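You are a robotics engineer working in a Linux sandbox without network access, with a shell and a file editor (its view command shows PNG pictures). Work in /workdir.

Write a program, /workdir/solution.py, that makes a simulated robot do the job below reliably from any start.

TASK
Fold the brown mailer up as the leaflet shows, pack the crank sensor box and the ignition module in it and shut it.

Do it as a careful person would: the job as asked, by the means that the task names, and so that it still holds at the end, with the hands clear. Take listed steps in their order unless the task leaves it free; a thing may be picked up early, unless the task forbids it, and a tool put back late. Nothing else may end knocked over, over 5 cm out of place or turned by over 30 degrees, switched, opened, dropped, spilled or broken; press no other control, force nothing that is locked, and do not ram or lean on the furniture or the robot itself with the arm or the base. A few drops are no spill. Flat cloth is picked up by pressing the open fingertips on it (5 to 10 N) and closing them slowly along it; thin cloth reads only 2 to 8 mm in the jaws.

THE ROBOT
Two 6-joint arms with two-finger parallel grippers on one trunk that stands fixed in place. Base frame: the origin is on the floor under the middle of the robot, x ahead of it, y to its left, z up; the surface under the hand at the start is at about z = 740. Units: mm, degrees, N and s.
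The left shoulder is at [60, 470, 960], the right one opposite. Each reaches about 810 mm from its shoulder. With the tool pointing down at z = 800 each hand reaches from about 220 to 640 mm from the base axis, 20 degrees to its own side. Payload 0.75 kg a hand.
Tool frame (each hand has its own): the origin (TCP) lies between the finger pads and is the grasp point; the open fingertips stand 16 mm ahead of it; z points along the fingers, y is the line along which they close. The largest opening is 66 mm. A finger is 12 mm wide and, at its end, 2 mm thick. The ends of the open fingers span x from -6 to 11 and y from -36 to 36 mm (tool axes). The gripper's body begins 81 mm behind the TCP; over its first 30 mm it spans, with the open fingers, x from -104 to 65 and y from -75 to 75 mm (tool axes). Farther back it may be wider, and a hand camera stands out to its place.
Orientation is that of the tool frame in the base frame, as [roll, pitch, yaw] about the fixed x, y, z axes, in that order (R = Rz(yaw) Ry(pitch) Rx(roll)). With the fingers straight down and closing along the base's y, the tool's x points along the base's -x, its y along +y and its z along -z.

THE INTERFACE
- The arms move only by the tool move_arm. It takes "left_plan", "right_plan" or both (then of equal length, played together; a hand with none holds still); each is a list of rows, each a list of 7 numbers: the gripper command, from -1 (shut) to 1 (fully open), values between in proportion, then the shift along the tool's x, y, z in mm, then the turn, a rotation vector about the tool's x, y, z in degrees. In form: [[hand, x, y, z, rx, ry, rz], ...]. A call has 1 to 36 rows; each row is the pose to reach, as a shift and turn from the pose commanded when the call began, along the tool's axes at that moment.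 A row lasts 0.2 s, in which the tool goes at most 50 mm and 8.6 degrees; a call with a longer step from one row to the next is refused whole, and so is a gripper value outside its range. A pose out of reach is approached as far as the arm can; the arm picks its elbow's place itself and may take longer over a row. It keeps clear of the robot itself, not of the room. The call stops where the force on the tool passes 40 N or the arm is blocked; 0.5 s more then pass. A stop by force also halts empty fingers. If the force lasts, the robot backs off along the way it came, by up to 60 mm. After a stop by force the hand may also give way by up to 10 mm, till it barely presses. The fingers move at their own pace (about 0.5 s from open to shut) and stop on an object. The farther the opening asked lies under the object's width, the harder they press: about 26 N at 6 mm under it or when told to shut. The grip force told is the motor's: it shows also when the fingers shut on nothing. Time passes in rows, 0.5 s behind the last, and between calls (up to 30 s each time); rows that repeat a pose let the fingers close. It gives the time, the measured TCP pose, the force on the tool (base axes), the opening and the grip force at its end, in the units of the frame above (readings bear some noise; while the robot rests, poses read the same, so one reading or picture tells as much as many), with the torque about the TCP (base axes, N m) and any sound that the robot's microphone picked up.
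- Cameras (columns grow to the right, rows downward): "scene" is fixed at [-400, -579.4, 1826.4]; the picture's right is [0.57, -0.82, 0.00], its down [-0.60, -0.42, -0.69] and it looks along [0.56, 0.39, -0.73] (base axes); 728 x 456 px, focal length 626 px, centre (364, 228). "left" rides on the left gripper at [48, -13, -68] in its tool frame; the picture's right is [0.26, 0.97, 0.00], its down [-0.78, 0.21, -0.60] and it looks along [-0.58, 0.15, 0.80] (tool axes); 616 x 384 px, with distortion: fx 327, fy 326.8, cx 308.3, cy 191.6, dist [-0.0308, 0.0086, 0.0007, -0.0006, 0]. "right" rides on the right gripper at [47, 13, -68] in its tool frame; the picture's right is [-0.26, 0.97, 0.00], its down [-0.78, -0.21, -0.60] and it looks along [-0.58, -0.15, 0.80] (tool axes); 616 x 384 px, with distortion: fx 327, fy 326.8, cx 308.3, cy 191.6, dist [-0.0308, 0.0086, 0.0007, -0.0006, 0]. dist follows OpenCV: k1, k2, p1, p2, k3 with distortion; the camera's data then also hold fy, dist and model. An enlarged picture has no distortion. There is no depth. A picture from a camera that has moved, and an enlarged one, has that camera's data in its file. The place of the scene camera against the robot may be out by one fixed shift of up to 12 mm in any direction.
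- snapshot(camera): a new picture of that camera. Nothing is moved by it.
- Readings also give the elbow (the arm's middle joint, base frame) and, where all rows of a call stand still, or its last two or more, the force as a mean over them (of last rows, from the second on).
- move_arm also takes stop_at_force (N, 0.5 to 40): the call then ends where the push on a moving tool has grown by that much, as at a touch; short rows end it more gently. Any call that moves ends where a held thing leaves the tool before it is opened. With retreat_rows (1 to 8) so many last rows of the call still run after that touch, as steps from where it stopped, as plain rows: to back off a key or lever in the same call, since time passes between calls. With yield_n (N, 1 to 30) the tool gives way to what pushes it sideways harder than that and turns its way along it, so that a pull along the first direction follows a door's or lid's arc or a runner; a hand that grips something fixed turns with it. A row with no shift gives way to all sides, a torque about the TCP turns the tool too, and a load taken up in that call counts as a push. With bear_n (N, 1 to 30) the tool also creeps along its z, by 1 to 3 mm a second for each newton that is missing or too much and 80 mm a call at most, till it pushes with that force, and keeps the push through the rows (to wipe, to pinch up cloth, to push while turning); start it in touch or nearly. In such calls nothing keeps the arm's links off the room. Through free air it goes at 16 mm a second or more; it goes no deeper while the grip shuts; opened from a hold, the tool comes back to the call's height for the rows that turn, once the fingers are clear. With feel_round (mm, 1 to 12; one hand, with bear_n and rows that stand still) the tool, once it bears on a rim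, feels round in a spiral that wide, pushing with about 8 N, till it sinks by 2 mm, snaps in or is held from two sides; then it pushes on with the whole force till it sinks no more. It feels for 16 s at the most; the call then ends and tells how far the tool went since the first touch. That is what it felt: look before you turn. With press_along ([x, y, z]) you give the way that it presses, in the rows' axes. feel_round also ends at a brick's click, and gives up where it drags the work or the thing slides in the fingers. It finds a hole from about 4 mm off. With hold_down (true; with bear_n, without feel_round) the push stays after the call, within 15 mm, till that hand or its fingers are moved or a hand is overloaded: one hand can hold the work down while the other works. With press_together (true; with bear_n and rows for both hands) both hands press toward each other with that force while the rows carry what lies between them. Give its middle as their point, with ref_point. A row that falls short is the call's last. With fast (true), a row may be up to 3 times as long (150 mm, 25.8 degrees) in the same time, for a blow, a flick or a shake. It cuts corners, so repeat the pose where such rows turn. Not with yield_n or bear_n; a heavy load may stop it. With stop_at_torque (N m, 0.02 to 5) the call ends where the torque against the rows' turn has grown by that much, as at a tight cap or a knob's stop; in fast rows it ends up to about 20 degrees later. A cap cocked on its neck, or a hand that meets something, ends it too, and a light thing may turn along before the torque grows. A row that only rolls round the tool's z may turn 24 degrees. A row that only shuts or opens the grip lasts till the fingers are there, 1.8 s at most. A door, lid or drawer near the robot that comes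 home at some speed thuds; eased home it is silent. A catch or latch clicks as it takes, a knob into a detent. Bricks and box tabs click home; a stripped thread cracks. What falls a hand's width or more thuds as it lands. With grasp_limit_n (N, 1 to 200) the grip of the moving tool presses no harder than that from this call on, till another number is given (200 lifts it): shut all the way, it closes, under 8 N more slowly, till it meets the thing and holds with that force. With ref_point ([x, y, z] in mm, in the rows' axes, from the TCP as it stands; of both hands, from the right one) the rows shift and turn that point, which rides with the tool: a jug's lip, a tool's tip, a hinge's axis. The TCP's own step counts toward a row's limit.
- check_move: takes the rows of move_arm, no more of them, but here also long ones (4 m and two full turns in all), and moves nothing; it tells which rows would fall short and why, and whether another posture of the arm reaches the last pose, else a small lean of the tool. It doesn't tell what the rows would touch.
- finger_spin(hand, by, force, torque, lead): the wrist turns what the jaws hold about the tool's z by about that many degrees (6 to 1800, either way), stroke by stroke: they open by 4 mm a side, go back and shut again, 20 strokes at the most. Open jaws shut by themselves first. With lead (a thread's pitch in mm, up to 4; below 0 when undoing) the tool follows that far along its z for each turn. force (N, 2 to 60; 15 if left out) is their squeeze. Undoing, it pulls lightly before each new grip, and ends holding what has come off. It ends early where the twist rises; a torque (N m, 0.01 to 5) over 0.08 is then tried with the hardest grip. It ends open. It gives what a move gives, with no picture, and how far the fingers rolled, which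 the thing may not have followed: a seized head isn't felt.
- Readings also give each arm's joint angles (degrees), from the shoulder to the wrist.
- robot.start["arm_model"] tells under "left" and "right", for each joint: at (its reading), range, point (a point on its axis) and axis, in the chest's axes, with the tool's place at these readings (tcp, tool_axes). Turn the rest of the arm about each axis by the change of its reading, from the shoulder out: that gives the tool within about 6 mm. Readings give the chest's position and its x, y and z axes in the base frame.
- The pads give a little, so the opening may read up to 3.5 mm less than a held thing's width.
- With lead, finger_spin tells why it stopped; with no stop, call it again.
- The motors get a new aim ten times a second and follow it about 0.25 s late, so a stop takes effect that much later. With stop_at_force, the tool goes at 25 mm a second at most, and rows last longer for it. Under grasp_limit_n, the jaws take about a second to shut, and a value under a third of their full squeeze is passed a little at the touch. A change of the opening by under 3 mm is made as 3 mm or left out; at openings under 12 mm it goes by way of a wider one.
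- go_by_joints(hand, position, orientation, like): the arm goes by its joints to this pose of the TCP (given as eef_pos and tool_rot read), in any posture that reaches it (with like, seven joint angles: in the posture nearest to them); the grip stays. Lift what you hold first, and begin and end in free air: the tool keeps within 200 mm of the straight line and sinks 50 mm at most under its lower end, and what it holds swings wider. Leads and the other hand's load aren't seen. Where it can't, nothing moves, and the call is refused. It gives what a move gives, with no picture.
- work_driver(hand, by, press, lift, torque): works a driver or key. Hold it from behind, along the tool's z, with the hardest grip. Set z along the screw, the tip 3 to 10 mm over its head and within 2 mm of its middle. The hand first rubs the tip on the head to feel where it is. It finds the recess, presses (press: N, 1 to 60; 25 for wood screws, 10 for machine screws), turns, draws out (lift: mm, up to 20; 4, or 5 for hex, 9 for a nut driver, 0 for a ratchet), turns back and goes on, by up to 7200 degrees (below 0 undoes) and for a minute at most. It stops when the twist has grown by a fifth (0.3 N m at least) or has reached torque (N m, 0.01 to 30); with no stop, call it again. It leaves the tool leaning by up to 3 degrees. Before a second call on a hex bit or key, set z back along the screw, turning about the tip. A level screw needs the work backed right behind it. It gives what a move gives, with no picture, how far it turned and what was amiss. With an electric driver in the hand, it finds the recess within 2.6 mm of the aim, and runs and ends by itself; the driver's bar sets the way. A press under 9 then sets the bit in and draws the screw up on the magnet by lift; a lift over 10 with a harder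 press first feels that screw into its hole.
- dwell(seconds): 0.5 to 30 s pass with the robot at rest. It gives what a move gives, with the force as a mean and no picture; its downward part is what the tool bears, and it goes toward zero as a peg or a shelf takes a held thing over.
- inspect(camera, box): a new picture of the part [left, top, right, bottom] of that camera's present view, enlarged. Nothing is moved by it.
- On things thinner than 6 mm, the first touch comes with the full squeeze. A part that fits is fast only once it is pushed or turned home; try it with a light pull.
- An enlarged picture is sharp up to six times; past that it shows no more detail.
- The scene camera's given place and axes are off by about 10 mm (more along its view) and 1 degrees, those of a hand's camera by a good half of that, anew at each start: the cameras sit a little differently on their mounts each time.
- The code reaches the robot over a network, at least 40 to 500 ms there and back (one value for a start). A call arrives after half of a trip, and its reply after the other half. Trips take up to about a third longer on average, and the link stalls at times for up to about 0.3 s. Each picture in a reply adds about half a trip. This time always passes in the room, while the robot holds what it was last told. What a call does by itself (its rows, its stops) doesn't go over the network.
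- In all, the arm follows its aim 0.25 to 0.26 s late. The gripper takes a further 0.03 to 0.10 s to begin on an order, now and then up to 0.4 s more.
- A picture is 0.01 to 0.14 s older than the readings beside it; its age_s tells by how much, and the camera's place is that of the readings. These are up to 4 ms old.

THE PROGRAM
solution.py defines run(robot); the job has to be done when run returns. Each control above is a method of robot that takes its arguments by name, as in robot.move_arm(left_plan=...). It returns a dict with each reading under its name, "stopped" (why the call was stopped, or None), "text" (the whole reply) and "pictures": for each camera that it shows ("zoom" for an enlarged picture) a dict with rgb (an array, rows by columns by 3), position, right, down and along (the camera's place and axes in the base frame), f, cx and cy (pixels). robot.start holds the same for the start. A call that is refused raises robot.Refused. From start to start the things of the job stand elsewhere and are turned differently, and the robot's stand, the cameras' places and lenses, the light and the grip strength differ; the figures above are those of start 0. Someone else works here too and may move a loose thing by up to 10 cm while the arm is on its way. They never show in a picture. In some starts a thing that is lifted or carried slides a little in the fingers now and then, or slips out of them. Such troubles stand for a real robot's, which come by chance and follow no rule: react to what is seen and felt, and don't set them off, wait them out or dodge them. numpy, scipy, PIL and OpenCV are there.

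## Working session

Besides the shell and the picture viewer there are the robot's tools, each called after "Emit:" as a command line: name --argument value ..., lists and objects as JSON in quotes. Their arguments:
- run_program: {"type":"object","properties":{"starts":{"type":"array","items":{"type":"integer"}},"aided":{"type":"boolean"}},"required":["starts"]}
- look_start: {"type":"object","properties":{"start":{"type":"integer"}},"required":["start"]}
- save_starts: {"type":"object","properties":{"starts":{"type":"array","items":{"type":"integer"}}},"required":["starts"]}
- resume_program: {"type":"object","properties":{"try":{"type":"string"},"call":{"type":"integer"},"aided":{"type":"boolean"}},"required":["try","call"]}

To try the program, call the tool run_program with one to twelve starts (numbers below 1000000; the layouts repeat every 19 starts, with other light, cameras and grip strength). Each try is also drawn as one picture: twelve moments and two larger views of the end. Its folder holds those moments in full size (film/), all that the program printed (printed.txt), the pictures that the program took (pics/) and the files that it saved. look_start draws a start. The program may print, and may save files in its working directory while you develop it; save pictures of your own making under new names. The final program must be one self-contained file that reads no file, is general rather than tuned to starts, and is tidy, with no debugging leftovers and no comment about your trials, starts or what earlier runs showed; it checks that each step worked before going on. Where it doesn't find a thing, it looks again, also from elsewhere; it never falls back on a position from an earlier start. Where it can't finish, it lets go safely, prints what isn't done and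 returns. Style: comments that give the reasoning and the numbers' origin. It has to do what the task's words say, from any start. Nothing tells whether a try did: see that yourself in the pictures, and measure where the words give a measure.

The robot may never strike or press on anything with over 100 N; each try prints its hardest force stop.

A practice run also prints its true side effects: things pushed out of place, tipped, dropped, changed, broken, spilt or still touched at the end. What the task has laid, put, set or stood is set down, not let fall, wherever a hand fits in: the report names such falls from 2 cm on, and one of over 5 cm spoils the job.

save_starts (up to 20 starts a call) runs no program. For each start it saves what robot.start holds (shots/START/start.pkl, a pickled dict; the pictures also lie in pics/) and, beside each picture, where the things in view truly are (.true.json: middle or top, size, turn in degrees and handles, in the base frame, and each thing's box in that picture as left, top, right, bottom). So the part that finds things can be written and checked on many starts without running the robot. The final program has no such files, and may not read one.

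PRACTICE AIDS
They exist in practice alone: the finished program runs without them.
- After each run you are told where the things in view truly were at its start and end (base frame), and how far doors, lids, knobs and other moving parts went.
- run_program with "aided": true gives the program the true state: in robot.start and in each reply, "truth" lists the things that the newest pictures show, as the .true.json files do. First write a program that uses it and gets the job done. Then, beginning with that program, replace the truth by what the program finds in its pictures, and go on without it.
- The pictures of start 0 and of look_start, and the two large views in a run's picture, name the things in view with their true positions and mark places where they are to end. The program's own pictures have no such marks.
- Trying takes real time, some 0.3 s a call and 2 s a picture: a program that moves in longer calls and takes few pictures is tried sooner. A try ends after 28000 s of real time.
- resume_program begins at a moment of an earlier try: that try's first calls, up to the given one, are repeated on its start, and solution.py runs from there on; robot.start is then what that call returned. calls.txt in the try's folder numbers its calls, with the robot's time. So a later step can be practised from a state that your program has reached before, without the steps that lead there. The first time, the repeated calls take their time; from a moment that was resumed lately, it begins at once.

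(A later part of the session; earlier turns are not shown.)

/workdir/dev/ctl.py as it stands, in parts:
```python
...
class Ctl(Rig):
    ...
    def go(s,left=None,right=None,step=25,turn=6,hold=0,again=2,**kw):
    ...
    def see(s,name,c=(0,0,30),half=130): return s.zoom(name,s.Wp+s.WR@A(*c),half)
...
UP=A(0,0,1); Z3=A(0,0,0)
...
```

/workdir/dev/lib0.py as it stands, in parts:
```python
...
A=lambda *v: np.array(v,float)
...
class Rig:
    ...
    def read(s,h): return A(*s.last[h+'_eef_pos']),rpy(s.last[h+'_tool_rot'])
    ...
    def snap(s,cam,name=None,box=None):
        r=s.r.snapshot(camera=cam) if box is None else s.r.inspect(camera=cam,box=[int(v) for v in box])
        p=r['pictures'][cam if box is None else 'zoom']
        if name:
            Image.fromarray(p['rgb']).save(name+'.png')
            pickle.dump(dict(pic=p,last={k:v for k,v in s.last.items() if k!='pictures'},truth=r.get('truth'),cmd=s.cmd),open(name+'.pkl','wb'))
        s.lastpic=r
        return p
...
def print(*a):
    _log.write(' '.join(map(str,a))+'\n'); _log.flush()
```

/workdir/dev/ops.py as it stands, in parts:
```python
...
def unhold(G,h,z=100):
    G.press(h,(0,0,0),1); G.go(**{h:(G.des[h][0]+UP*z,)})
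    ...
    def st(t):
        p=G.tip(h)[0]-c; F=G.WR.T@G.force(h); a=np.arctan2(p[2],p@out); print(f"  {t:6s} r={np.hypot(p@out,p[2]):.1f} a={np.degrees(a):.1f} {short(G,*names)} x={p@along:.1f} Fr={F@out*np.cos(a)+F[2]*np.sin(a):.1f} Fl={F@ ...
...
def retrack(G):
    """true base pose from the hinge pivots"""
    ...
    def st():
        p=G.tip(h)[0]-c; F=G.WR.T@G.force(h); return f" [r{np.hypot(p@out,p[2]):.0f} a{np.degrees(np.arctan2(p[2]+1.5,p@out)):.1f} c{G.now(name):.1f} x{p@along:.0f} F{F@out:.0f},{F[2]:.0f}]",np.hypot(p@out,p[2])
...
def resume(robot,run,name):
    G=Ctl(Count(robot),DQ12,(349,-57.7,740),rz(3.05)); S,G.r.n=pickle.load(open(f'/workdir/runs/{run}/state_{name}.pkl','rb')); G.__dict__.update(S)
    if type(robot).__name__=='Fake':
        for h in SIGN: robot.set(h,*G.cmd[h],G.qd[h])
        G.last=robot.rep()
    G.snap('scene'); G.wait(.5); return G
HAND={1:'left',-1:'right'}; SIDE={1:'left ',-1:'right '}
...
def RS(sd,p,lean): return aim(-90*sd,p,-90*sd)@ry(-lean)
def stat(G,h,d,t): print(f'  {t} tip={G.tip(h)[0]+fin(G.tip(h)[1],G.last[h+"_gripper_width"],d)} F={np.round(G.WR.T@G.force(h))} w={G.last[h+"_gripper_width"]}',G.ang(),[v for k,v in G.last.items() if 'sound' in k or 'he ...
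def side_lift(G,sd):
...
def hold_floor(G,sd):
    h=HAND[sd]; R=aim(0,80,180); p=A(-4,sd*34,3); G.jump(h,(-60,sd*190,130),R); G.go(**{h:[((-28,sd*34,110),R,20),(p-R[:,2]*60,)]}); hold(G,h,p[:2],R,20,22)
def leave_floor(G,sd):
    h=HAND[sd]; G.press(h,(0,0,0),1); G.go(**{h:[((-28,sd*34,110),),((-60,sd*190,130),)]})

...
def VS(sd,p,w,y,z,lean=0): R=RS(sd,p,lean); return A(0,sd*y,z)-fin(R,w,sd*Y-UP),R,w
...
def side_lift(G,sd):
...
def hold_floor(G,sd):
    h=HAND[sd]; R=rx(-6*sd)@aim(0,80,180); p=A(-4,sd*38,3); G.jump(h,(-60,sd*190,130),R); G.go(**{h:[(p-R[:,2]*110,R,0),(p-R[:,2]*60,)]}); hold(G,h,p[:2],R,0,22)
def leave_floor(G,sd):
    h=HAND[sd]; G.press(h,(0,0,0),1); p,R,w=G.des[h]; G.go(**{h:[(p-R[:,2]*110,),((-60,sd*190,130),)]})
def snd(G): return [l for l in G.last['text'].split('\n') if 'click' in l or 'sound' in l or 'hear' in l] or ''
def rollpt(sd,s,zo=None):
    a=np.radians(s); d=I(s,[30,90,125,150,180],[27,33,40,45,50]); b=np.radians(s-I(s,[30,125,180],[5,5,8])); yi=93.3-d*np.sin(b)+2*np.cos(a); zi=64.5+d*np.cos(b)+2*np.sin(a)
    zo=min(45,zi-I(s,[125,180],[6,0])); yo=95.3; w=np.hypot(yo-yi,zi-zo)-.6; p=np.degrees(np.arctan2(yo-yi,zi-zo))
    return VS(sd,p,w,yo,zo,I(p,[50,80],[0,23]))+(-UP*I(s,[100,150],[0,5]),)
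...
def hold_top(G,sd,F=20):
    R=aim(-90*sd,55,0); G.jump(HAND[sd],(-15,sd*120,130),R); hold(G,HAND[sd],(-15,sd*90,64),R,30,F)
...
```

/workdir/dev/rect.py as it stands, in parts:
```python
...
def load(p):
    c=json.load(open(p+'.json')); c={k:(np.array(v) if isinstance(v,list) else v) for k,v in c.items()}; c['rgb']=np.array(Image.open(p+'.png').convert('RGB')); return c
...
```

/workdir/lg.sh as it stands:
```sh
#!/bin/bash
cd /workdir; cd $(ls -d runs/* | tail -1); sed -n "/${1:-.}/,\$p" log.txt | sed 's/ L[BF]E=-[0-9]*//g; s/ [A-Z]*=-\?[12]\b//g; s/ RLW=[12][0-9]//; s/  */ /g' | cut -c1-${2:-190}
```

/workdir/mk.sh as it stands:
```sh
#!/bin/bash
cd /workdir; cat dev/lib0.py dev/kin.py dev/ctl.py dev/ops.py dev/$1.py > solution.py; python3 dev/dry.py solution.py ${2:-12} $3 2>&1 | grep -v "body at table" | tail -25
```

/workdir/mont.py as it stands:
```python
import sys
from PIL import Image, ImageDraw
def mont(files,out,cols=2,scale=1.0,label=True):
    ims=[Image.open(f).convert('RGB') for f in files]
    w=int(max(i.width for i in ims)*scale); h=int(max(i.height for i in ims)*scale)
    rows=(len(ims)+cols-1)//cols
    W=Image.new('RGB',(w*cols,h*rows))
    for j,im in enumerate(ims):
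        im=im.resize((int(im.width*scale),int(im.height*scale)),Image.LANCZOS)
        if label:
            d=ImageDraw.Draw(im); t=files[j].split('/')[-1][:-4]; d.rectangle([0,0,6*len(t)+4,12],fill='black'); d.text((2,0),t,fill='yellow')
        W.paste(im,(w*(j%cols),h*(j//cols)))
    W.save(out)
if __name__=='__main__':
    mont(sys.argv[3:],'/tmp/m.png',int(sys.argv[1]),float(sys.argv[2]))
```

Emit:
resume_program --try "039_start12" --call 95 --aided true

```text
start 12: the program ran to its end; ended at 399 s after 108 calls; force stops 0; side effects: pk box right inner is still touched; pk box left side is still touched; pk box left roll is still touched; picture: runs/042_start12/film.png
truly, at the start (base frame, mm): brown mailer middle [349.0, -58.0, 741.0], turned -87.0 degrees; crank sensor box middle [336.0, -364.0, 749.0], turned 153.0 degrees; brown mailer inside top [353.0, -57.0, 743.0], turned -87.0 degrees; ignition module middle [399.0, 300.0, 748.0], turned -128.0 degrees; brown mailer left wall top middle [340.0, 102.0, 742.0], turned to -0.0 degrees (shut 90.0, open 0.0); brown mailer left outer wall middle [342.0, 67.0, 742.0], turned to -0.0 degrees (shut 90.0, open 0.0); brown mailer left inner wall middle [338.0, 136.0, 742.0], turned to -0.0 degrees (shut 90.0, open 0.0); brown mailer left front ear middle [259.0, 51.0, 742.0], turned to -0.0 degrees (shut 90.0, open 0.0); brown mailer left back ear middle [427.0, 60.0, 741.0], turned to 0.0 degrees (shut 90.0, open 0.0); brown mailer front wall middle [264.0, -62.0, 741.0], turned to 0.0 degrees (shut 90.0, open 0.0); brown mailer back wall middle [434.0, -53.0, 741.0], turned to -0.0 degrees (shut 90.0, open 0.0); brown mailer left lid wing middle [513.0, 57.0, 741.0], turned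 to 0.0 degrees (shut 90.0, open 0.0); brown mailer right inner wall middle [359.0, -252.0, 741.0], turned to -0.0 degrees (shut 90.0, open 0.0); brown mailer right wall top middle [358.0, -217.0, 741.0], turned to -0.0 degrees (shut 90.0, open 0.0); brown mailer right outer wall middle [356.0, -183.0, 741.0], turned to -0.0 degrees (shut 90.0, open 0.0); brown mailer right front ear middle [271.0, -176.0, 741.0], turned to -0.0 degrees (shut 90.0, open 0.0)
truly, at the end (base frame, mm): brown mailer middle [414.0, -1.0, 742.0], turned -87.0 degrees; brown mailer inside top [418.0, -1.0, 743.0], turned -87.0 degrees; ignition module middle [399.0, 300.0, 748.0], turned -128.0 degrees; brown mailer left wall top middle [405.0, 158.0, 742.0], turned to 2.0 degrees (shut 90.0, open 0.0); brown mailer right inner wall middle [419.0, -95.0, 811.0], turned to 45.6 degrees (shut 90.0, open 0.0); brown mailer left inner wall middle [403.0, 193.0, 743.0], turned to 0.1 degrees (shut 90.0, open 0.0); brown mailer left outer wall middle [407.0, 124.0, 741.0], turned to -0.1 degrees (shut 90.0, open 0.0); brown mailer right wall top middle [421.0, -126.0, 798.0], turned to 57.4 degrees (shut 90.0, open 0.0); brown mailer right front ear middle [388.0, -93.0, 772.0], turned to 88.9 degrees (shut 90.0, open 0.0); brown mailer right lid wing middle [480.0, -103.0, 857.0], turned to 0.3 degrees (shut 90.0, open 0.0); brown mailer right outer wall middle [420.0, -111.0, 768.0], turned to 58.2 degrees (shut 90.0, open 0.0); brown mailer right back ear middle [451.0, -90.0, 773.0], turned to 88.7 degrees (shut 90.0, open 0.0); brown mailer left front ear middle [378.0, 87.0, 773.0], turned to 89.5 degrees (shut 90.0, open 0.0); brown mailer left back ear middle [440.0, 91.0, 773.0],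 turned to 88.4 degrees (shut 90.0, open 0.0); brown mailer lid middle [474.0, 2.0, 857.0], turned to -0.1 degrees (shut 90.0, open 0.0); brown mailer front wall middle [359.0, -4.0, 773.0], turned to 87.8 degrees (shut 90.0, open 0.0)
truly, parts that move: brown mailer left wall top turns from 90 (shut) to 0 (open) degrees: -0 at the start, -0 to 2.1 on the way, 2 at the end; brown mailer left outer wall turns from 90 (shut) to 0 (open) degrees: -0 at the start, -0.9 to 0.1 on the way, -0.1 at the end; brown mailer left inner wall turns from 90 (shut) to 0 (open) degrees: -0 at the start, -0 to 0.1 on the way, 0.1 at the end; brown mailer left front ear turns from 90 (shut) to 0 (open) degrees: -0 at the start, -11.7 to 158.9 on the way, 89.5 at the end; brown mailer left back ear turns from 90 (shut) to 0 (open) degrees: 0 at the start, -20.3 to 154 on the way, 88.4 at the end; brown mailer front wall turns from 90 (shut) to 0 (open) degrees: 0 at the start, 0 to 92.5 on the way, 87.8 at the end; brown mailer back wall turns from 90 (shut) to 0 (open) degrees: -0 at the start, -0 to 92.5 on the way, 87.2 at the end; brown mailer left lid wing turns from 90 (shut) to 0 (open) degrees: 0 at the start, 0 to 0.8 on the way, 0.7 at the end
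```

```bash
cd /workdir; ./lg.sh | sed 's/tip=//; s/ F=\[[^]]*\]//' | grep -v '^ear1 '
```

```text
twist 20 {'right lid wing': -19.2, 'lid': 1.6, 'left lid wing': 0.1, 'back wall': 89.0}
 rest {'right lid wing': 0.3, 'left lid wing': 0.1, 'back wall': 88.4}
 retrack [-0.2 0. 0. ] -0.2
ear120 t=212 | R [-44.4 -77.4 23.7] e=[ 2.6 -2.4 0.7] w=46 B[0 0 2]/0/0 BW=88 FW=83 RFE=112
ear2 t=219 | R [-44.7 -61.1 22.9] e=[ 2.6 -1.9 -0.1] w=16 B[2 1 2]/1/0 BW=88 FW=89 RFE=156
ear rest t=222 | R [ -45.7 -169.1 23.1] e=[ 0.1 -0.9 0.1] w=50 B[2 1 2]/1/0 BW=88 FW=84 RFE=90
ear120 t=236 | R [ 48.5 -76.8 23.8] e=[ 1.5 -1.9 0.8] w=46 B[2 1 2]/1/0 BW=83 RFE=88
ear2 t=242 | R [ 52.2 -62.5 23.2] e=[ 4.9 -3.3 0.2] w=14 B[2 1 2]/1/0 BW=90 RFE=88
ear rest t=245 | R [ 46.1 -169.4 21.9] e=[ 0.4 -1.2 -1.1] w=50 B[1 1 2]/0/0 BW=90 FW=84 RFE=88
 retrack [1.6 0.9 0. ] 0.7
MARK earsR 126
hold t=253 | R [ -0.2 -152.2 6.4] e=[-0.2 -0.2 1.4] w=65 B[1 1 2]/-0/0 BW=90 FW=84 RFE=88
 retrack [0.4 0.4 0. ] 0.0
ear120 t=270 | L [-44.9 77.4 22.3] e=[ 2.1 2.5 -0.7] w=48 B[ 3 -1 2]/-1/0 BW=89 FW=82 LFE=115 RFE=88
ear2 t=276 | L [-44.5 61.8 22.3] e=[ 2.8 2.6 -0.7] w=14 B[ 4 -2 2]/-1/0 BW=89 FW=84 LFE=159 RFE=88
ear rest t=279 | L [-46.4 167.1 22.6] e=[-0.6 -1. -0.4] w=50 B[ 4 -2 2]/-1/0 BW=89 FW=82 LFE=92 RFE=88
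ear120 t=290 | L [47.1 76.6 23.4] e=[0.1 1.6 0.4] w=48 B[ 2 -1 2]/-0/0 BW=84 LBE=111 LFE=90 RFE=88
ear2 t=297 | L [50.9 62.5 23.8] e=[3.6 3.3 0.8] w=16 B[ 1 -1 2]/-0/0 BW=89 LBE=154 LFE=90 RFE=88
ear rest t=300 | L [ 46. 167.2 21.2] e=[ 0.2 -1. -1.8] w=50 B[ 0 -1 2]/-0/0 BW=89 FW=82 LBE=88 LFE=90 RFE=88
up t=305 | L [-58.1 77.8 44.8] e=[-2.1 -0.2 -0.2] w=0 B[ 0 -1 2]/-0/0 BW=89 FW=92 LBE=88 LFE=90 RFE=88
up rest t=307 | L [-70.7 125.4 45. ] e=[-0.7 0.4 0. ] w=0 B[ 0 -1 2]/-0/0 BW=89 FW=88 LBE=88 LFE=90 RFE=88
up t=312 | L [59.9 81.2 43.4] e=[ 3.9 3.2 -1.6] w=0 B[-1 -1 2]/-0/0 BW=92 LBE=88 LFE=90 RFE=88
up rest t=314 | L [ 70.6 125.7 42.8] e=[ 0.6 0.7 -2.2] w=0 B[-1 -1 2]/-0/0 BW=87 LBE=88 LFE=90 RFE=88
 retrack [-0.6 -0.8 0. ] -0.1
MARK ears 158
hold t=328 | L [-3.5 40. 3.4] e=[ 0.5 2. -1.6] w=0 B[0 0 1]/-0/0 BW=87 FW=88 LBE=88 LFE=90 RFE=88
 edge [ -1. -221.9 0.2] w=66.0 B[0 1 1]/-0/0 BW=87 FW=88 LBE=88 LFE=90 RFE=88 
 a15 [ -1.1 -215.3 29.4] w=66.0 B[0 1 1]/-0/0 BW=87 FW=88 LBE=88 LFE=90 RFE=88 RIW=14 RWT=14 
 a31 [ -8.2 -183.8 57.8] w=65.6 B[0 1 1]/-0/0 BW=87 FW=88 LBE=88 LFE=90 RFE=88 RIW=14 
 curl [ 1.1 -240.8 7.4] w=65.6 B[0 1 1]/-0/0 BW=87 FW=88 LBE=88 LFE=90 RFE=88 RIW=14 
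 under [ 0.3 -198.3 4.2] w=49.8 B[0 1 1]/-0/0 BW=87 FW=88 LBE=88 LFE=90 RFE=88 RIW=14 
 L40 [ 1.3 -158.4 77.9] w=45.0 B[0 1 1]/-0/0 BW=87 FW=88 LBE=88 LFE=90 RFE=88 RIW=29 ROW=36 RWT=8 
 L94 [ 4.5 -66.5 94.1] w=44.8 B[0 1 1]/-0/0 BW=87 FW=88 LBE=88 LFE=90 RFE=90 RIW=34 ROW=90 RWT=13 
 rest [ 3.1 -232. 70.9] w=44.8 B[0 1 1]/-0/0 BW=87 FW=88 LBE=88 LFE=90 RFE=90 RIW=16 ROW=50 
hold t=379 | L [ 1. 150.4 6.2] e=[ 1. -1.6 1.2] w=66 B[1 0 2]/-0/0 BW=87 FW=88 LBE=88 LFE=90 RFE=90 RIW=16 ROW=50
 retrack [ 0.7 -0. 0. ] -0.3
MARK liftR 191
 w46 [ 2.7 -99.8 42.9] w=46.4 B[0 0 2]/-0/0 BW=87 FW=88 LBE=88 LFE=90 RFE=90 RIW=18 ROW=90 RWT=4 
 w41 [ 5.8 -98.4 47.6] w=40.4 B[0 0 2]/-0/0 BW=87 FW=88 LBE=88 LFE=90 RFE=90 RIW=35 ROW=90 RWT=58 
 w38 [ 1.7 -95.2 39.5] w=37.6 B[0 0 2]/-0/0 BW=87 FW=88 LBE=88 LFE=90 RFE=89 RIW=38 ROW=88 RWT=92 
 w27 [ -1. -96.3 19.4] w=28.0 B[0 0 2]/-0/0 BW=87 FW=88 LBE=88 LFE=90 RFE=89 RIW=62 ROW=89 RWT=98 
 w18 [ -1.2 -93.1 20. ] w=23.2 B[0 0 2]/-0/0 BW=87 FW=88 LBE=88 LFE=90 RFE=89 RIW=65 ROW=89 RWT=97 
 w10 [ -1. -92.9 21.3] w=22.8 B[0 0 2]/-0/0 BW=87 FW=88 LBE=88 LFE=90 RFE=89 RIW=66 ROW=89 RWT=96 
 sq [ -1. -92.9 21.3] w=22.6 B[0 0 2]/-0/0 BW=87 FW=88 LBE=88 LFE=90 RFE=89 RIW=67 ROW=89 RWT=95 
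 open [ -1.1 -95.5 18.6] w=24.0 B[0 0 2]/-0/0 BW=87 FW=88 LBE=88 LFE=90 RFE=89 RIW=84 ROW=89 RWT=82 
 done [ -1.4 -101.2 81.2] w=23.8 B[0 0 2]/-0/0 FW=88 LBE=88 LFE=90 RFE=89 RIW=46 ROW=58 RWT=57 
MARK rollR 201
```

```bash
cd /workdir; cat >> dev/ops.py <<'E'
def side_roll(G,sd):
    h=HAND[sd]; out=sd*Y; st=lambda t: (stat(G,h,out-UP,t),snd(G) and print(snd(G)))
    G.go(**{h:[VS(sd,24,66,260,40),VS(sd,24,40,230,25)]})
    for seg in([VS(sd,24,40,160,25),VS(sd,20,50,135,28),VS(sd,18,50,115,38)]+[rollpt(sd,s) for s in(35,50,65,80,95)],[rollpt(sd,s) for s in(105,115,125,135,145,152)]):
        r=G.go(**{h:seg},step=10,turn=4,hold=1); st(f'w{seg[-1][2]:.0f}')
        if r['stopped']: return
    def C(p,z,F=0): R=RS(sd,p,23); return A(0,sd*90,z),R,None,-F*UP
    G.go(**{h:VS(sd,94,26,95.3,24,23)+(Z3,)},turn=4,hold=1); st('p94')
    G.go(**{h:(VS(sd,94,10,95.3,24,23)[0],None,0)},hold=2); st('sq')
    G.go(**{h:C(85,24)},turn=2,hold=1); st('p85')
    G.go(**{h:C(94,24)},turn=2,hold=1); st('p94')
    G.go(**{h:C(92,24)},hold=3,grasp_limit_n=7); st('light')
    G.go(**{h:C(92,10,8)},step=3,hold=1); st('down')
    G.go(**{h:(None,None,26,Z3)},hold=2,grasp_limit_n=200); st('open'); G.go(**{h:(G.des[h][0]+UP*70,)}); st('done')
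E
cat > dev/e22.py <<'E'
def run(robot):
    G=resume(robot,'042_start12','liftR'); side_roll(G,-1); G.mark('rollR'); G.see('end',(0,-60,40),100)
E
./mk.sh e22
```

```text
dry ok 14 calls 25 s
```

Emit:
resume_program --try "042_start12" --call 191 --aided true

```text
start 12: the program ran to its end; ended at 404 s after 15 calls; force stops 0; side effects: pk box left side is still touched; pk box left roll is still touched; picture: runs/043_start12/film.png
truly, at the start (base frame, mm): brown mailer middle [349.0, -58.0, 741.0], turned -87.0 degrees; crank sensor box middle [336.0, -364.0, 749.0], turned 153.0 degrees; brown mailer inside top [353.0, -57.0, 743.0], turned -87.0 degrees; ignition module middle [399.0, 300.0, 748.0], turned -128.0 degrees; brown mailer left wall top middle [340.0, 102.0, 742.0], turned to -0.0 degrees (shut 90.0, open 0.0); brown mailer left outer wall middle [342.0, 67.0, 742.0], turned to -0.0 degrees (shut 90.0, open 0.0); brown mailer left inner wall middle [338.0, 136.0, 742.0], turned to -0.0 degrees (shut 90.0, open 0.0); brown mailer left front ear middle [259.0, 51.0, 742.0], turned to -0.0 degrees (shut 90.0, open 0.0); brown mailer left back ear middle [427.0, 60.0, 741.0], turned to 0.0 degrees (shut 90.0, open 0.0); brown mailer front wall middle [264.0, -62.0, 741.0], turned to 0.0 degrees (shut 90.0, open 0.0); brown mailer back wall middle [434.0, -53.0, 741.0], turned to -0.0 degrees (shut 90.0, open 0.0); brown mailer left lid wing middle [513.0, 57.0, 741.0], turned to 0.0 degrees (shut 90.0, open 0.0); brown mailer right inner wall middle [359.0, -252.0, 741.0], turned to -0.0 degrees (shut 90.0, open 0.0); brown mailer right wall top middle [358.0, -217.0, 741.0], turned to -0.0 degrees (shut 90.0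, open 0.0); brown mailer right outer wall middle [356.0, -183.0, 741.0], turned to -0.0 degrees (shut 90.0, open 0.0); brown mailer right front ear middle [271.0, -176.0, 741.0], turned to -0.0 degrees (shut 90.0, open 0.0)
truly, at the end (base frame, mm): brown mailer middle [414.0, -1.0, 742.0], turned -87.0 degrees; brown mailer inside top [418.0, -1.0, 743.0], turned -87.0 degrees; ignition module middle [399.0, 300.0, 748.0], turned -128.0 degrees; brown mailer left wall top middle [405.0, 159.0, 742.0], turned to 2.0 degrees (shut 90.0, open 0.0); brown mailer right wall top middle [420.0, -91.0, 805.0], turned to 79.8 degrees (shut 90.0, open 0.0); brown mailer left inner wall middle [403.0, 193.0, 743.0], turned to 0.1 degrees (shut 90.0, open 0.0); brown mailer left outer wall middle [407.0, 124.0, 741.0], turned to -0.1 degrees (shut 90.0, open 0.0); brown mailer right inner wall middle [419.0, -87.0, 775.0], turned to 99.4 degrees (shut 90.0, open 0.0); brown mailer right outer wall middle [420.0, -94.0, 773.0], turned to 89.6 degrees (shut 90.0, open 0.0); brown mailer right front ear middle [388.0, -93.0, 772.0], turned to 89.5 degrees (shut 90.0, open 0.0); brown mailer right lid wing middle [479.0, -103.0, 857.0], turned to 0.3 degrees (shut 90.0, open 0.0); brown mailer right back ear middle [451.0, -89.0, 773.0], turned to 89.5 degrees (shut 90.0, open 0.0); brown mailer left front ear middle [378.0, 87.0, 772.0], turned to 89.5 degrees (shut 90.0, open 0.0); brown mailer left back ear middle [440.0, 91.0, 773.0], turned to 88.4 degrees (shut 90.0, open 0.0); brown mailer lid middle [473.0, 3.0, 857.0], turned to -0.1 degrees (shut 90.0, open 0.0); brown mailer front wall middle [359.0, -4.0, 773.0], turned to 87.9 degrees (shut 90.0, open 0.0)
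truly, parts that move: brown mailer left wall top turns from 90 (shut) to 0 (open) degrees: -0 at the start, -0 to 4.6 on the way, 2 at the end; brown mailer left outer wall turns from 90 (shut) to 0 (open) degrees: -0 at the start, -5.6 to 0.2 on the way, -0.1 at the end; brown mailer left inner wall turns from 90 (shut) to 0 (open) degrees: -0 at the start, -0 to 0.1 on the way, 0.1 at the end; brown mailer left front ear turns from 90 (shut) to 0 (open) degrees: -0 at the start, -11.7 to 158.9 on the way, 89.5 at the end; brown mailer left back ear turns from 90 (shut) to 0 (open) degrees: 0 at the start, -20.3 to 154 on the way, 88.4 at the end; brown mailer front wall turns from 90 (shut) to 0 (open) degrees: 0 at the start, 0 to 92.5 on the way, 87.9 at the end; brown mailer back wall turns from 90 (shut) to 0 (open) degrees: -0 at the start, -0 to 92.5 on the way, 87.8 at the end; brown mailer left lid wing turns from 90 (shut) to 0 (open) degrees: 0 at the start, 0 to 0.8 on the way, 0.7 at the end
```

```bash
cd /workdir; ./lg.sh | sed 's/tip=//; s/ L[BF]E=[0-9]*//g'
```

```text
 w41 [ 5.7 -98.7 47.5] F=[ 0. -2. 2.] w=40.4 B[0 0 2]/-0/0 BW=87 RBE=91 RFE=90 RIW=35 ROW=90 RWT=58 
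 w29 [ 0.1 -95.5 22.7] F=[-1. -1. 2.] w=29.2 B[0 0 2]/-0/0 BW=87 FW=88 RBE=89 RFE=89 RIW=58 ROW=89 RWT=98 
 p94 [ 0.3 -94.2 24.8] F=[-2. -3. 2.] w=25.0 B[0 0 2]/-0/0 BW=87 FW=88 RBE=89 RFE=89 RIW=63 ROW=89 RWT=98 
 sq [ 1.5 -92.8 25.9] F=[3. 4. 0.] w=8.6 B[0 0 2]/-0/0 BW=87 FW=88 RBE=90 RFE=90 RIW=110 ROW=90 RWT=70 
 p85 [ 1.4 -93.1 25.2] F=[3. 4. 0.] w=8.4 B[0 0 4]/-0/1 BW=87 FW=88 LOW=-6 LWT=5 RBE=90 RFE=90 RIW=114 ROW=90 RWT=66 
 p94 [ 0.9 -92.8 26.6] F=[-3. -2. 2.] w=8.4 B[0 0 2]/-0/0 BW=87 FW=88 RBE=90 RFE=90 RIW=108 ROW=90 RWT=72 
 light [ 1.5 -93.3 25.2] F=[ 3. 4. -1.] w=9.0 B[0 0 2]/-0/0 BW=87 FW=88 RBE=90 RFE=90 RIW=107 ROW=90 RWT=73 
 extra {'heard': 'click, click'}
 down [ 1. -93.3 8.9] F=[2. 4. 6.] w=9.2 B[0 0 2]/-0/0 BW=88 FW=88 RBE=90 RFE=90 RIW=100 ROW=90 RWT=80 ['click, click']
['heard: click, click']
 open [ 1.9 -105.9 7.9] F=[-1. -0. -1.] w=26.2 B[0 0 2]/-0/0 BW=88 FW=88 RBE=90 RFE=90 RIW=99 ROW=90 RWT=80 
 done [ 1.9 -105.9 76.7] F=[-0. 0. -2.] w=26.2 B[0 0 2]/-0/0 FW=88 RBE=90 RFE=90 RIW=99 ROW=90 RWT=80 
MARK rollR 204
```

```bash
cd /workdir; python3 - <<'E'
s=open('dev/ops.py').read()
s=s.replace("""    G.go(**{h:C(85,24)},turn=2,hold=1); st('p85')
    G.go(**{h:C(94,24)},turn=2,hold=1); st('p94')
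""","""    if G.last[h+'_gripper_width']>12: G.go(**{h:[C(85,24),C(94,24)]},turn=2,hold=1); st('rock')
""")
s=s.replace("G.go(**{h:(None,None,26,Z3)},hold=2,grasp_limit_n=200); st('open')","G.go(**{h:(None,None,26,Z3)},hold=2,grasp_limit_n=200)")
open('dev/ops.py','w').write(s)
E
cat > dev/e22.py <<'E'
def run(robot):
    G=resume(robot,'043_start12','rollR'); unhold(G,'left',80); retrack(G)
    hold_floor(G,-1); side_lift(G,1); leave_floor(G,-1); hold_top(G,-1); retrack(G); G.mark('liftL'); side_roll(G,1); unhold(G,'right',80)
    G.go(left=((0,200,160),),right=((0,-200,160),)); G.snap('scene'); retrack(G); G.mark('rollL'); G.see('end',(0,0,90),150)
E
./mk.sh e22
```

```text
!! call 19: hands near (np.float64(15.0), (np.int64(3), np.int64(55)))
dry ok 41 calls 81 s
```

Emit:
resume_program --try "043_start12" --call 204 --aided true

```text
start 12: the program ran to its end; ended at 483 s after 43 calls; force stops 1, the hardest at 44 N; side effects: none; picture: runs/044_start12/film.png
truly, at the start (base frame, mm): brown mailer middle [349.0, -58.0, 741.0], turned -87.0 degrees; crank sensor box middle [336.0, -364.0, 749.0], turned 153.0 degrees; brown mailer inside top [353.0, -57.0, 743.0], turned -87.0 degrees; ignition module middle [399.0, 300.0, 748.0], turned -128.0 degrees; brown mailer left wall top middle [340.0, 102.0, 742.0], turned to -0.0 degrees (shut 90.0, open 0.0); brown mailer left outer wall middle [342.0, 67.0, 742.0], turned to -0.0 degrees (shut 90.0, open 0.0); brown mailer left inner wall middle [338.0, 136.0, 742.0], turned to -0.0 degrees (shut 90.0, open 0.0); brown mailer left front ear middle [259.0, 51.0, 742.0], turned to -0.0 degrees (shut 90.0, open 0.0); brown mailer left back ear middle [427.0, 60.0, 741.0], turned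 to 0.0 degrees (shut 90.0, open 0.0); brown mailer front wall middle [264.0, -62.0, 741.0], turned to 0.0 degrees (shut 90.0, open 0.0); brown mailer back wall middle [434.0, -53.0, 741.0], turned to -0.0 degrees (shut 90.0, open 0.0); brown mailer left lid wing middle [513.0, 57.0, 741.0], turned to 0.0 degrees (shut 90.0, open 0.0); brown mailer right inner wall middle [359.0, -252.0, 741.0], turned to -0.0 degrees (shut 90.0, open 0.0); brown mailer right wall top middle [358.0, -217.0, 741.0], turned to -0.0 degrees (shut 90.0, open 0.0); brown mailer right outer wall middle [356.0, -183.0, 741.0], turned to -0.0 degrees (shut 90.0, open 0.0); brown mailer right front ear middle [271.0, -176.0, 741.0], turned to -0.0 degrees (shut 90.0, open 0.0)
truly, at the end (base frame, mm): brown mailer middle [442.0, -70.0, 741.0], turned -83.0 degrees; crank sensor box middle [336.0, -364.0, 749.0], turned 153.0 degrees; brown mailer inside top [446.0, -69.0, 743.0], turned -83.0 degrees; ignition module middle [417.0, 135.0, 748.0], turned -129.0 degrees; brown mailer right lid wing middle [513.0, -167.0, 857.0], turned to -0.5 degrees (shut 90.0, open 0.0); brown mailer left inner wall middle [424.0, 79.0, 824.0], turned to 6.9 degrees (shut 90.0, open 0.0); brown mailer right wall top middle [453.0, -160.0, 805.0], turned to 85.0 degrees (shut 90.0, open 0.0); brown mailer tuck flap middle [504.0, -62.0, 937.0], turned to -0.9 degrees (shut 90.0, open 0.0); brown mailer right outer wall middle [454.0, -163.0, 773.0], turned to 89.6 degrees (shut 90.0, open 0.0); brown mailer right front ear middle [423.0, -163.0, 772.0], turned to 89.5 degrees (shut 90.0, open 0.0); brown mailer right inner wall middle [453.0, -156.0, 774.0], turned to 94.4 degrees (shut 90.0, open 0.0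); brown mailer left wall top middle [426.0, 64.0, 793.0], turned to 5.8 degrees (shut 90.0, open 0.0); brown mailer left lid wing middle [487.0, 42.0, 857.0], turned to 0.7 degrees (shut 90.0, open 0.0); brown mailer right back ear middle [484.0, -156.0, 772.0], turned to 89.5 degrees (shut 90.0, open 0.0); brown mailer lid middle [500.0, -63.0, 857.0], turned to -0.3 degrees (shut 90.0, open 0.0); brown mailer left outer wall middle [429.0, 42.0, 766.0], turned to 50.9 degrees (shut 90.0, open 0.0)
truly, parts that move: brown mailer left wall top turns from 90 (shut) to 0 (open) degrees: -0 at the start, -0 to 16.2 on the way, 5.8 at the end; brown mailer left outer wall turns from 90 (shut) to 0 (open) degrees: -0 at the start, -5.6 to 91 on the way, 50.9 at the end; brown mailer left inner wall turns from 90 (shut) to 0 (open) degrees: -0 at the start, -1.2 to 19.1 on the way, 6.9 at the end; brown mailer left front ear turns from 90 (shut) to 0 (open) degrees: -0 at the start, -0 to 111.6 on the way, 92.4 at the end; brown mailer left back ear turns from 90 (shut) to 0 (open) degrees: 0 at the start, 0 to 111.5 on the way, 88.5 at the end; brown mailer front wall turns from 90 (shut) to 0 (open) degrees: 0 at the start, 0 to 88.1 on the way, 88.1 at the end; brown mailer back wall turns from 90 (shut) to 0 (open) degrees: -0 at the start, -0 to 88.1 on the way, 88.1 at the end; brown mailer left lid wing turns from 90 (shut) to 0 (open) degrees: 0 at the start, 0 to 0.7 on the way, 0.7 at the end
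```

```bash
cd /workdir; ./lg.sh | sed 's/tip=//; s/ R[BF]E=[0-9]*//g; s/ R[IO]W=[0-9]*//g; s/ RWT=[0-9]*//'
```

```text
 retrack [-0.3 -0.4 0. ] 0.3
hold t=417 | R [ -3.3 -36.7 3.9] e=[ 0.7 1.3 -1.1] F=[ 2. 3. 18.] w=0 B[0 0 1]/-0/0 BW=88 FW=88 LBE=88 LFE=90
 edge [ -1. 221.5 0.8] F=[-0. 9. -1.] w=66.0 B[ 0 -2 1]/-0/0 BW=88 FW=88 LBE=88 LFE=90 
 a15 [ -0.6 213.3 31.1] F=[-1. 8. -0.] w=66.0 B[ 0 -2 1]/-0/0 BW=88 FW=88 LBE=88 LFE=90 LIW=15 LWT=15 
 a31 [ -6.9 189.1 58.5] F=[-0. 2. -2.] w=66.0 B[ 0 -2 1]/-0/0 BW=88 FW=88 LBE=88 LFE=90 LIW=19 LOW=18 LWT=16 
 curl [ 4. 236.4 14.9] F=[-2. 2. 25.] w=62.2 B[ 0 -2 1]/-0/0 BW=88 FW=88 LBE=88 LFE=90 LIW=6 LOW=4 LWT=4 
 under [ 16.1 200.2 14.2] F=[-4. 7. 26.] w=46.4 B[ 0 -2 1]/-0/0 BW=88 FW=88 LBE=88 LFE=90 LIW=7 LOW=5 LWT=4 
 L40 [ -1.2 159.4 63.2] F=[-1. 2. -3.] w=44.8 B[ 0 -2 1]/-0/0 BW=88 FW=88 LBE=88 LFE=90 LIW=12 LOW=36 LWT=10 
 L94 [15.3 79.5 82.2] F=[-7. 18. 14.] w=47.2 B[ 3 -7 1]/-1/0 BW=88 FW=88 LBE=105 LFE=105 LOW=91 LWT=16 
 rest [ -2.6 232.4 56.2] F=[ 2. -1. -2.] w=44.8 B[ 4 -7 1]/-1/0 BW=88 FW=88 LBE=88 LFE=92 LIW=6 LOW=43 LWT=4 
hold t=467 | R [-14.4 -89.6 69.6] e=[0.6 0.4 0.6] F=[ 2. 2. 21.] w=30 B[ 5 -6 3]/-1/1 BW=88 FW=88 LFE=92 LIW=6 LOW=43 LWT=4
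 retrack [ 4.7 -5.7 0. ] -1.9
MARK liftL 238
 w41 [ 24. 119.6 43.1] F=[-6. 19. 12.] w=40.8 B[ 8 -9 1]/-3/0 FW=88 LBE=112 LFE=112 LIW=6 LOW=91 LWT=6 
 STOP stopped in row 9 (left hand): the force on the tool passed its limit at 44 N (the readings are from after the stop); the commanded pose is now the measured one
 w29 [ 32.3 114.7 57.1] F=[ 1. -1. 3.] w=36.4 B[ 15 -17 1]/-3/0 FW=88 LBE=102 LFE=102 LIW=8 LOW=91 LWT=11 
 retrack [ 21.9 -63.9 0. ] 5.5
MARK rollL 245
```

```bash
cd /workdir; python3 - <<'E'
import json,glob
for s in range(19):
    T={}
    for f in sorted(glob.glob(f'shots/{s}/pics/*.true.json')):
        for t in json.load(open(f))['things']: T[t['name']]=t
    if s==0: print([ (k,v) for k,v in T.items() if 'mailer ' not in k])
    o=f'{s:2d}'
    for k,v in T.items():
        if 'mailer ' not in k: o+=f" {k.split()[0][:5]} {v['centre'][0]:.0f},{v['centre'][1]:.0f}/{v['yaw']:.0f}"
    print(o)
E
python3 mont.py 4 0.5 $(for s in 1 2 3 5 7 9 13 14 15 16 17 18; do echo shots/$s/pics/000_scene.png; done)
```

```text
[('brown mailer', {'name': 'brown mailer', 'centre': [309.0, -155.0, 741.0], 'size': [186.0, 108.0, 3.0], 'yaw': -57.0, 'tilt': 0, 'foot_top_z': [740.0, 743.0], 'box': [346, 273, 435, 317]}), ('crank sensor box', {'name': 'crank sensor box', 'centre': [351.0, -497.0, 749.0], 'size': [90.0, 48.0, 18.0], 'yaw': -80.0, 'tilt': 0, 'foot_top_z': [740.0, 758.0], 'box': [521, 338, 573, 377]}), ('ignition module', {'name': 'ignition module', 'centre': [356.0, 252.0, 748.0], 'size': [80.0, 48.0, 17.0], 'yaw': 79.0, 'tilt': 0, 'foot_top_z': [740.0, 757.0], 'box': [247, 192, 280, 219]})]
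 0 brown 309,-155/-57 crank 351,-497/-80 ignit 356,252/79
 1 brown 354,-11/-97 crank 348,-336/139 ignit 453,235/-117
 2 brown 271,-79/-88 crank 283,-494/-94 ignit 341,280/78
 3 brown 356,113/-88 crank 495,-188/-142 ignit 381,425/-135
 4 brown 314,37/-104 crank 549,-250/88 ignit 293,405/-1
 5 brown 270,52/-87 crank 347,-348/85 ignit 398,285/-151
 6 brown 293,96/-64 crank 520,-202/-31 ignit 289,438/-126
 7 brown 355,-34/-81 crank 332,-392/-169 ignit 374,292/-9
 8 brown 344,110/-126 crank 400,-240/130 ignit 366,478/-14
 9 brown 369,-103/-95 crank 471,-358/-122 ignit 452,157/115
10 brown 316,13/-122 crank 344,-372/-7 ignit 440,343/-143
11 brown 349,74/-115 crank 452,-296/178 ignit 326,415/-97
12 brown 349,-58/-87 crank 336,-364/153 ignit 399,300/-128
13 brown 341,-84/-99 crank 390,-412/-66 ignit 284,171/-10
14 brown 323,3/-73 crank 421,-244/17 ignit 332,370/-179
15 brown 306,-51/-96 crank 462,-374/-118 ignit 339,277/-137
16 brown 323,-103/-64 crank 415,-456/39 ignit 367,175/-56
17 brown 358,65/-62 crank 338,-290/120 ignit 547,296/16
18 brown 321,61/-107 crank 370,-220/45 ignit 284,323/41
```

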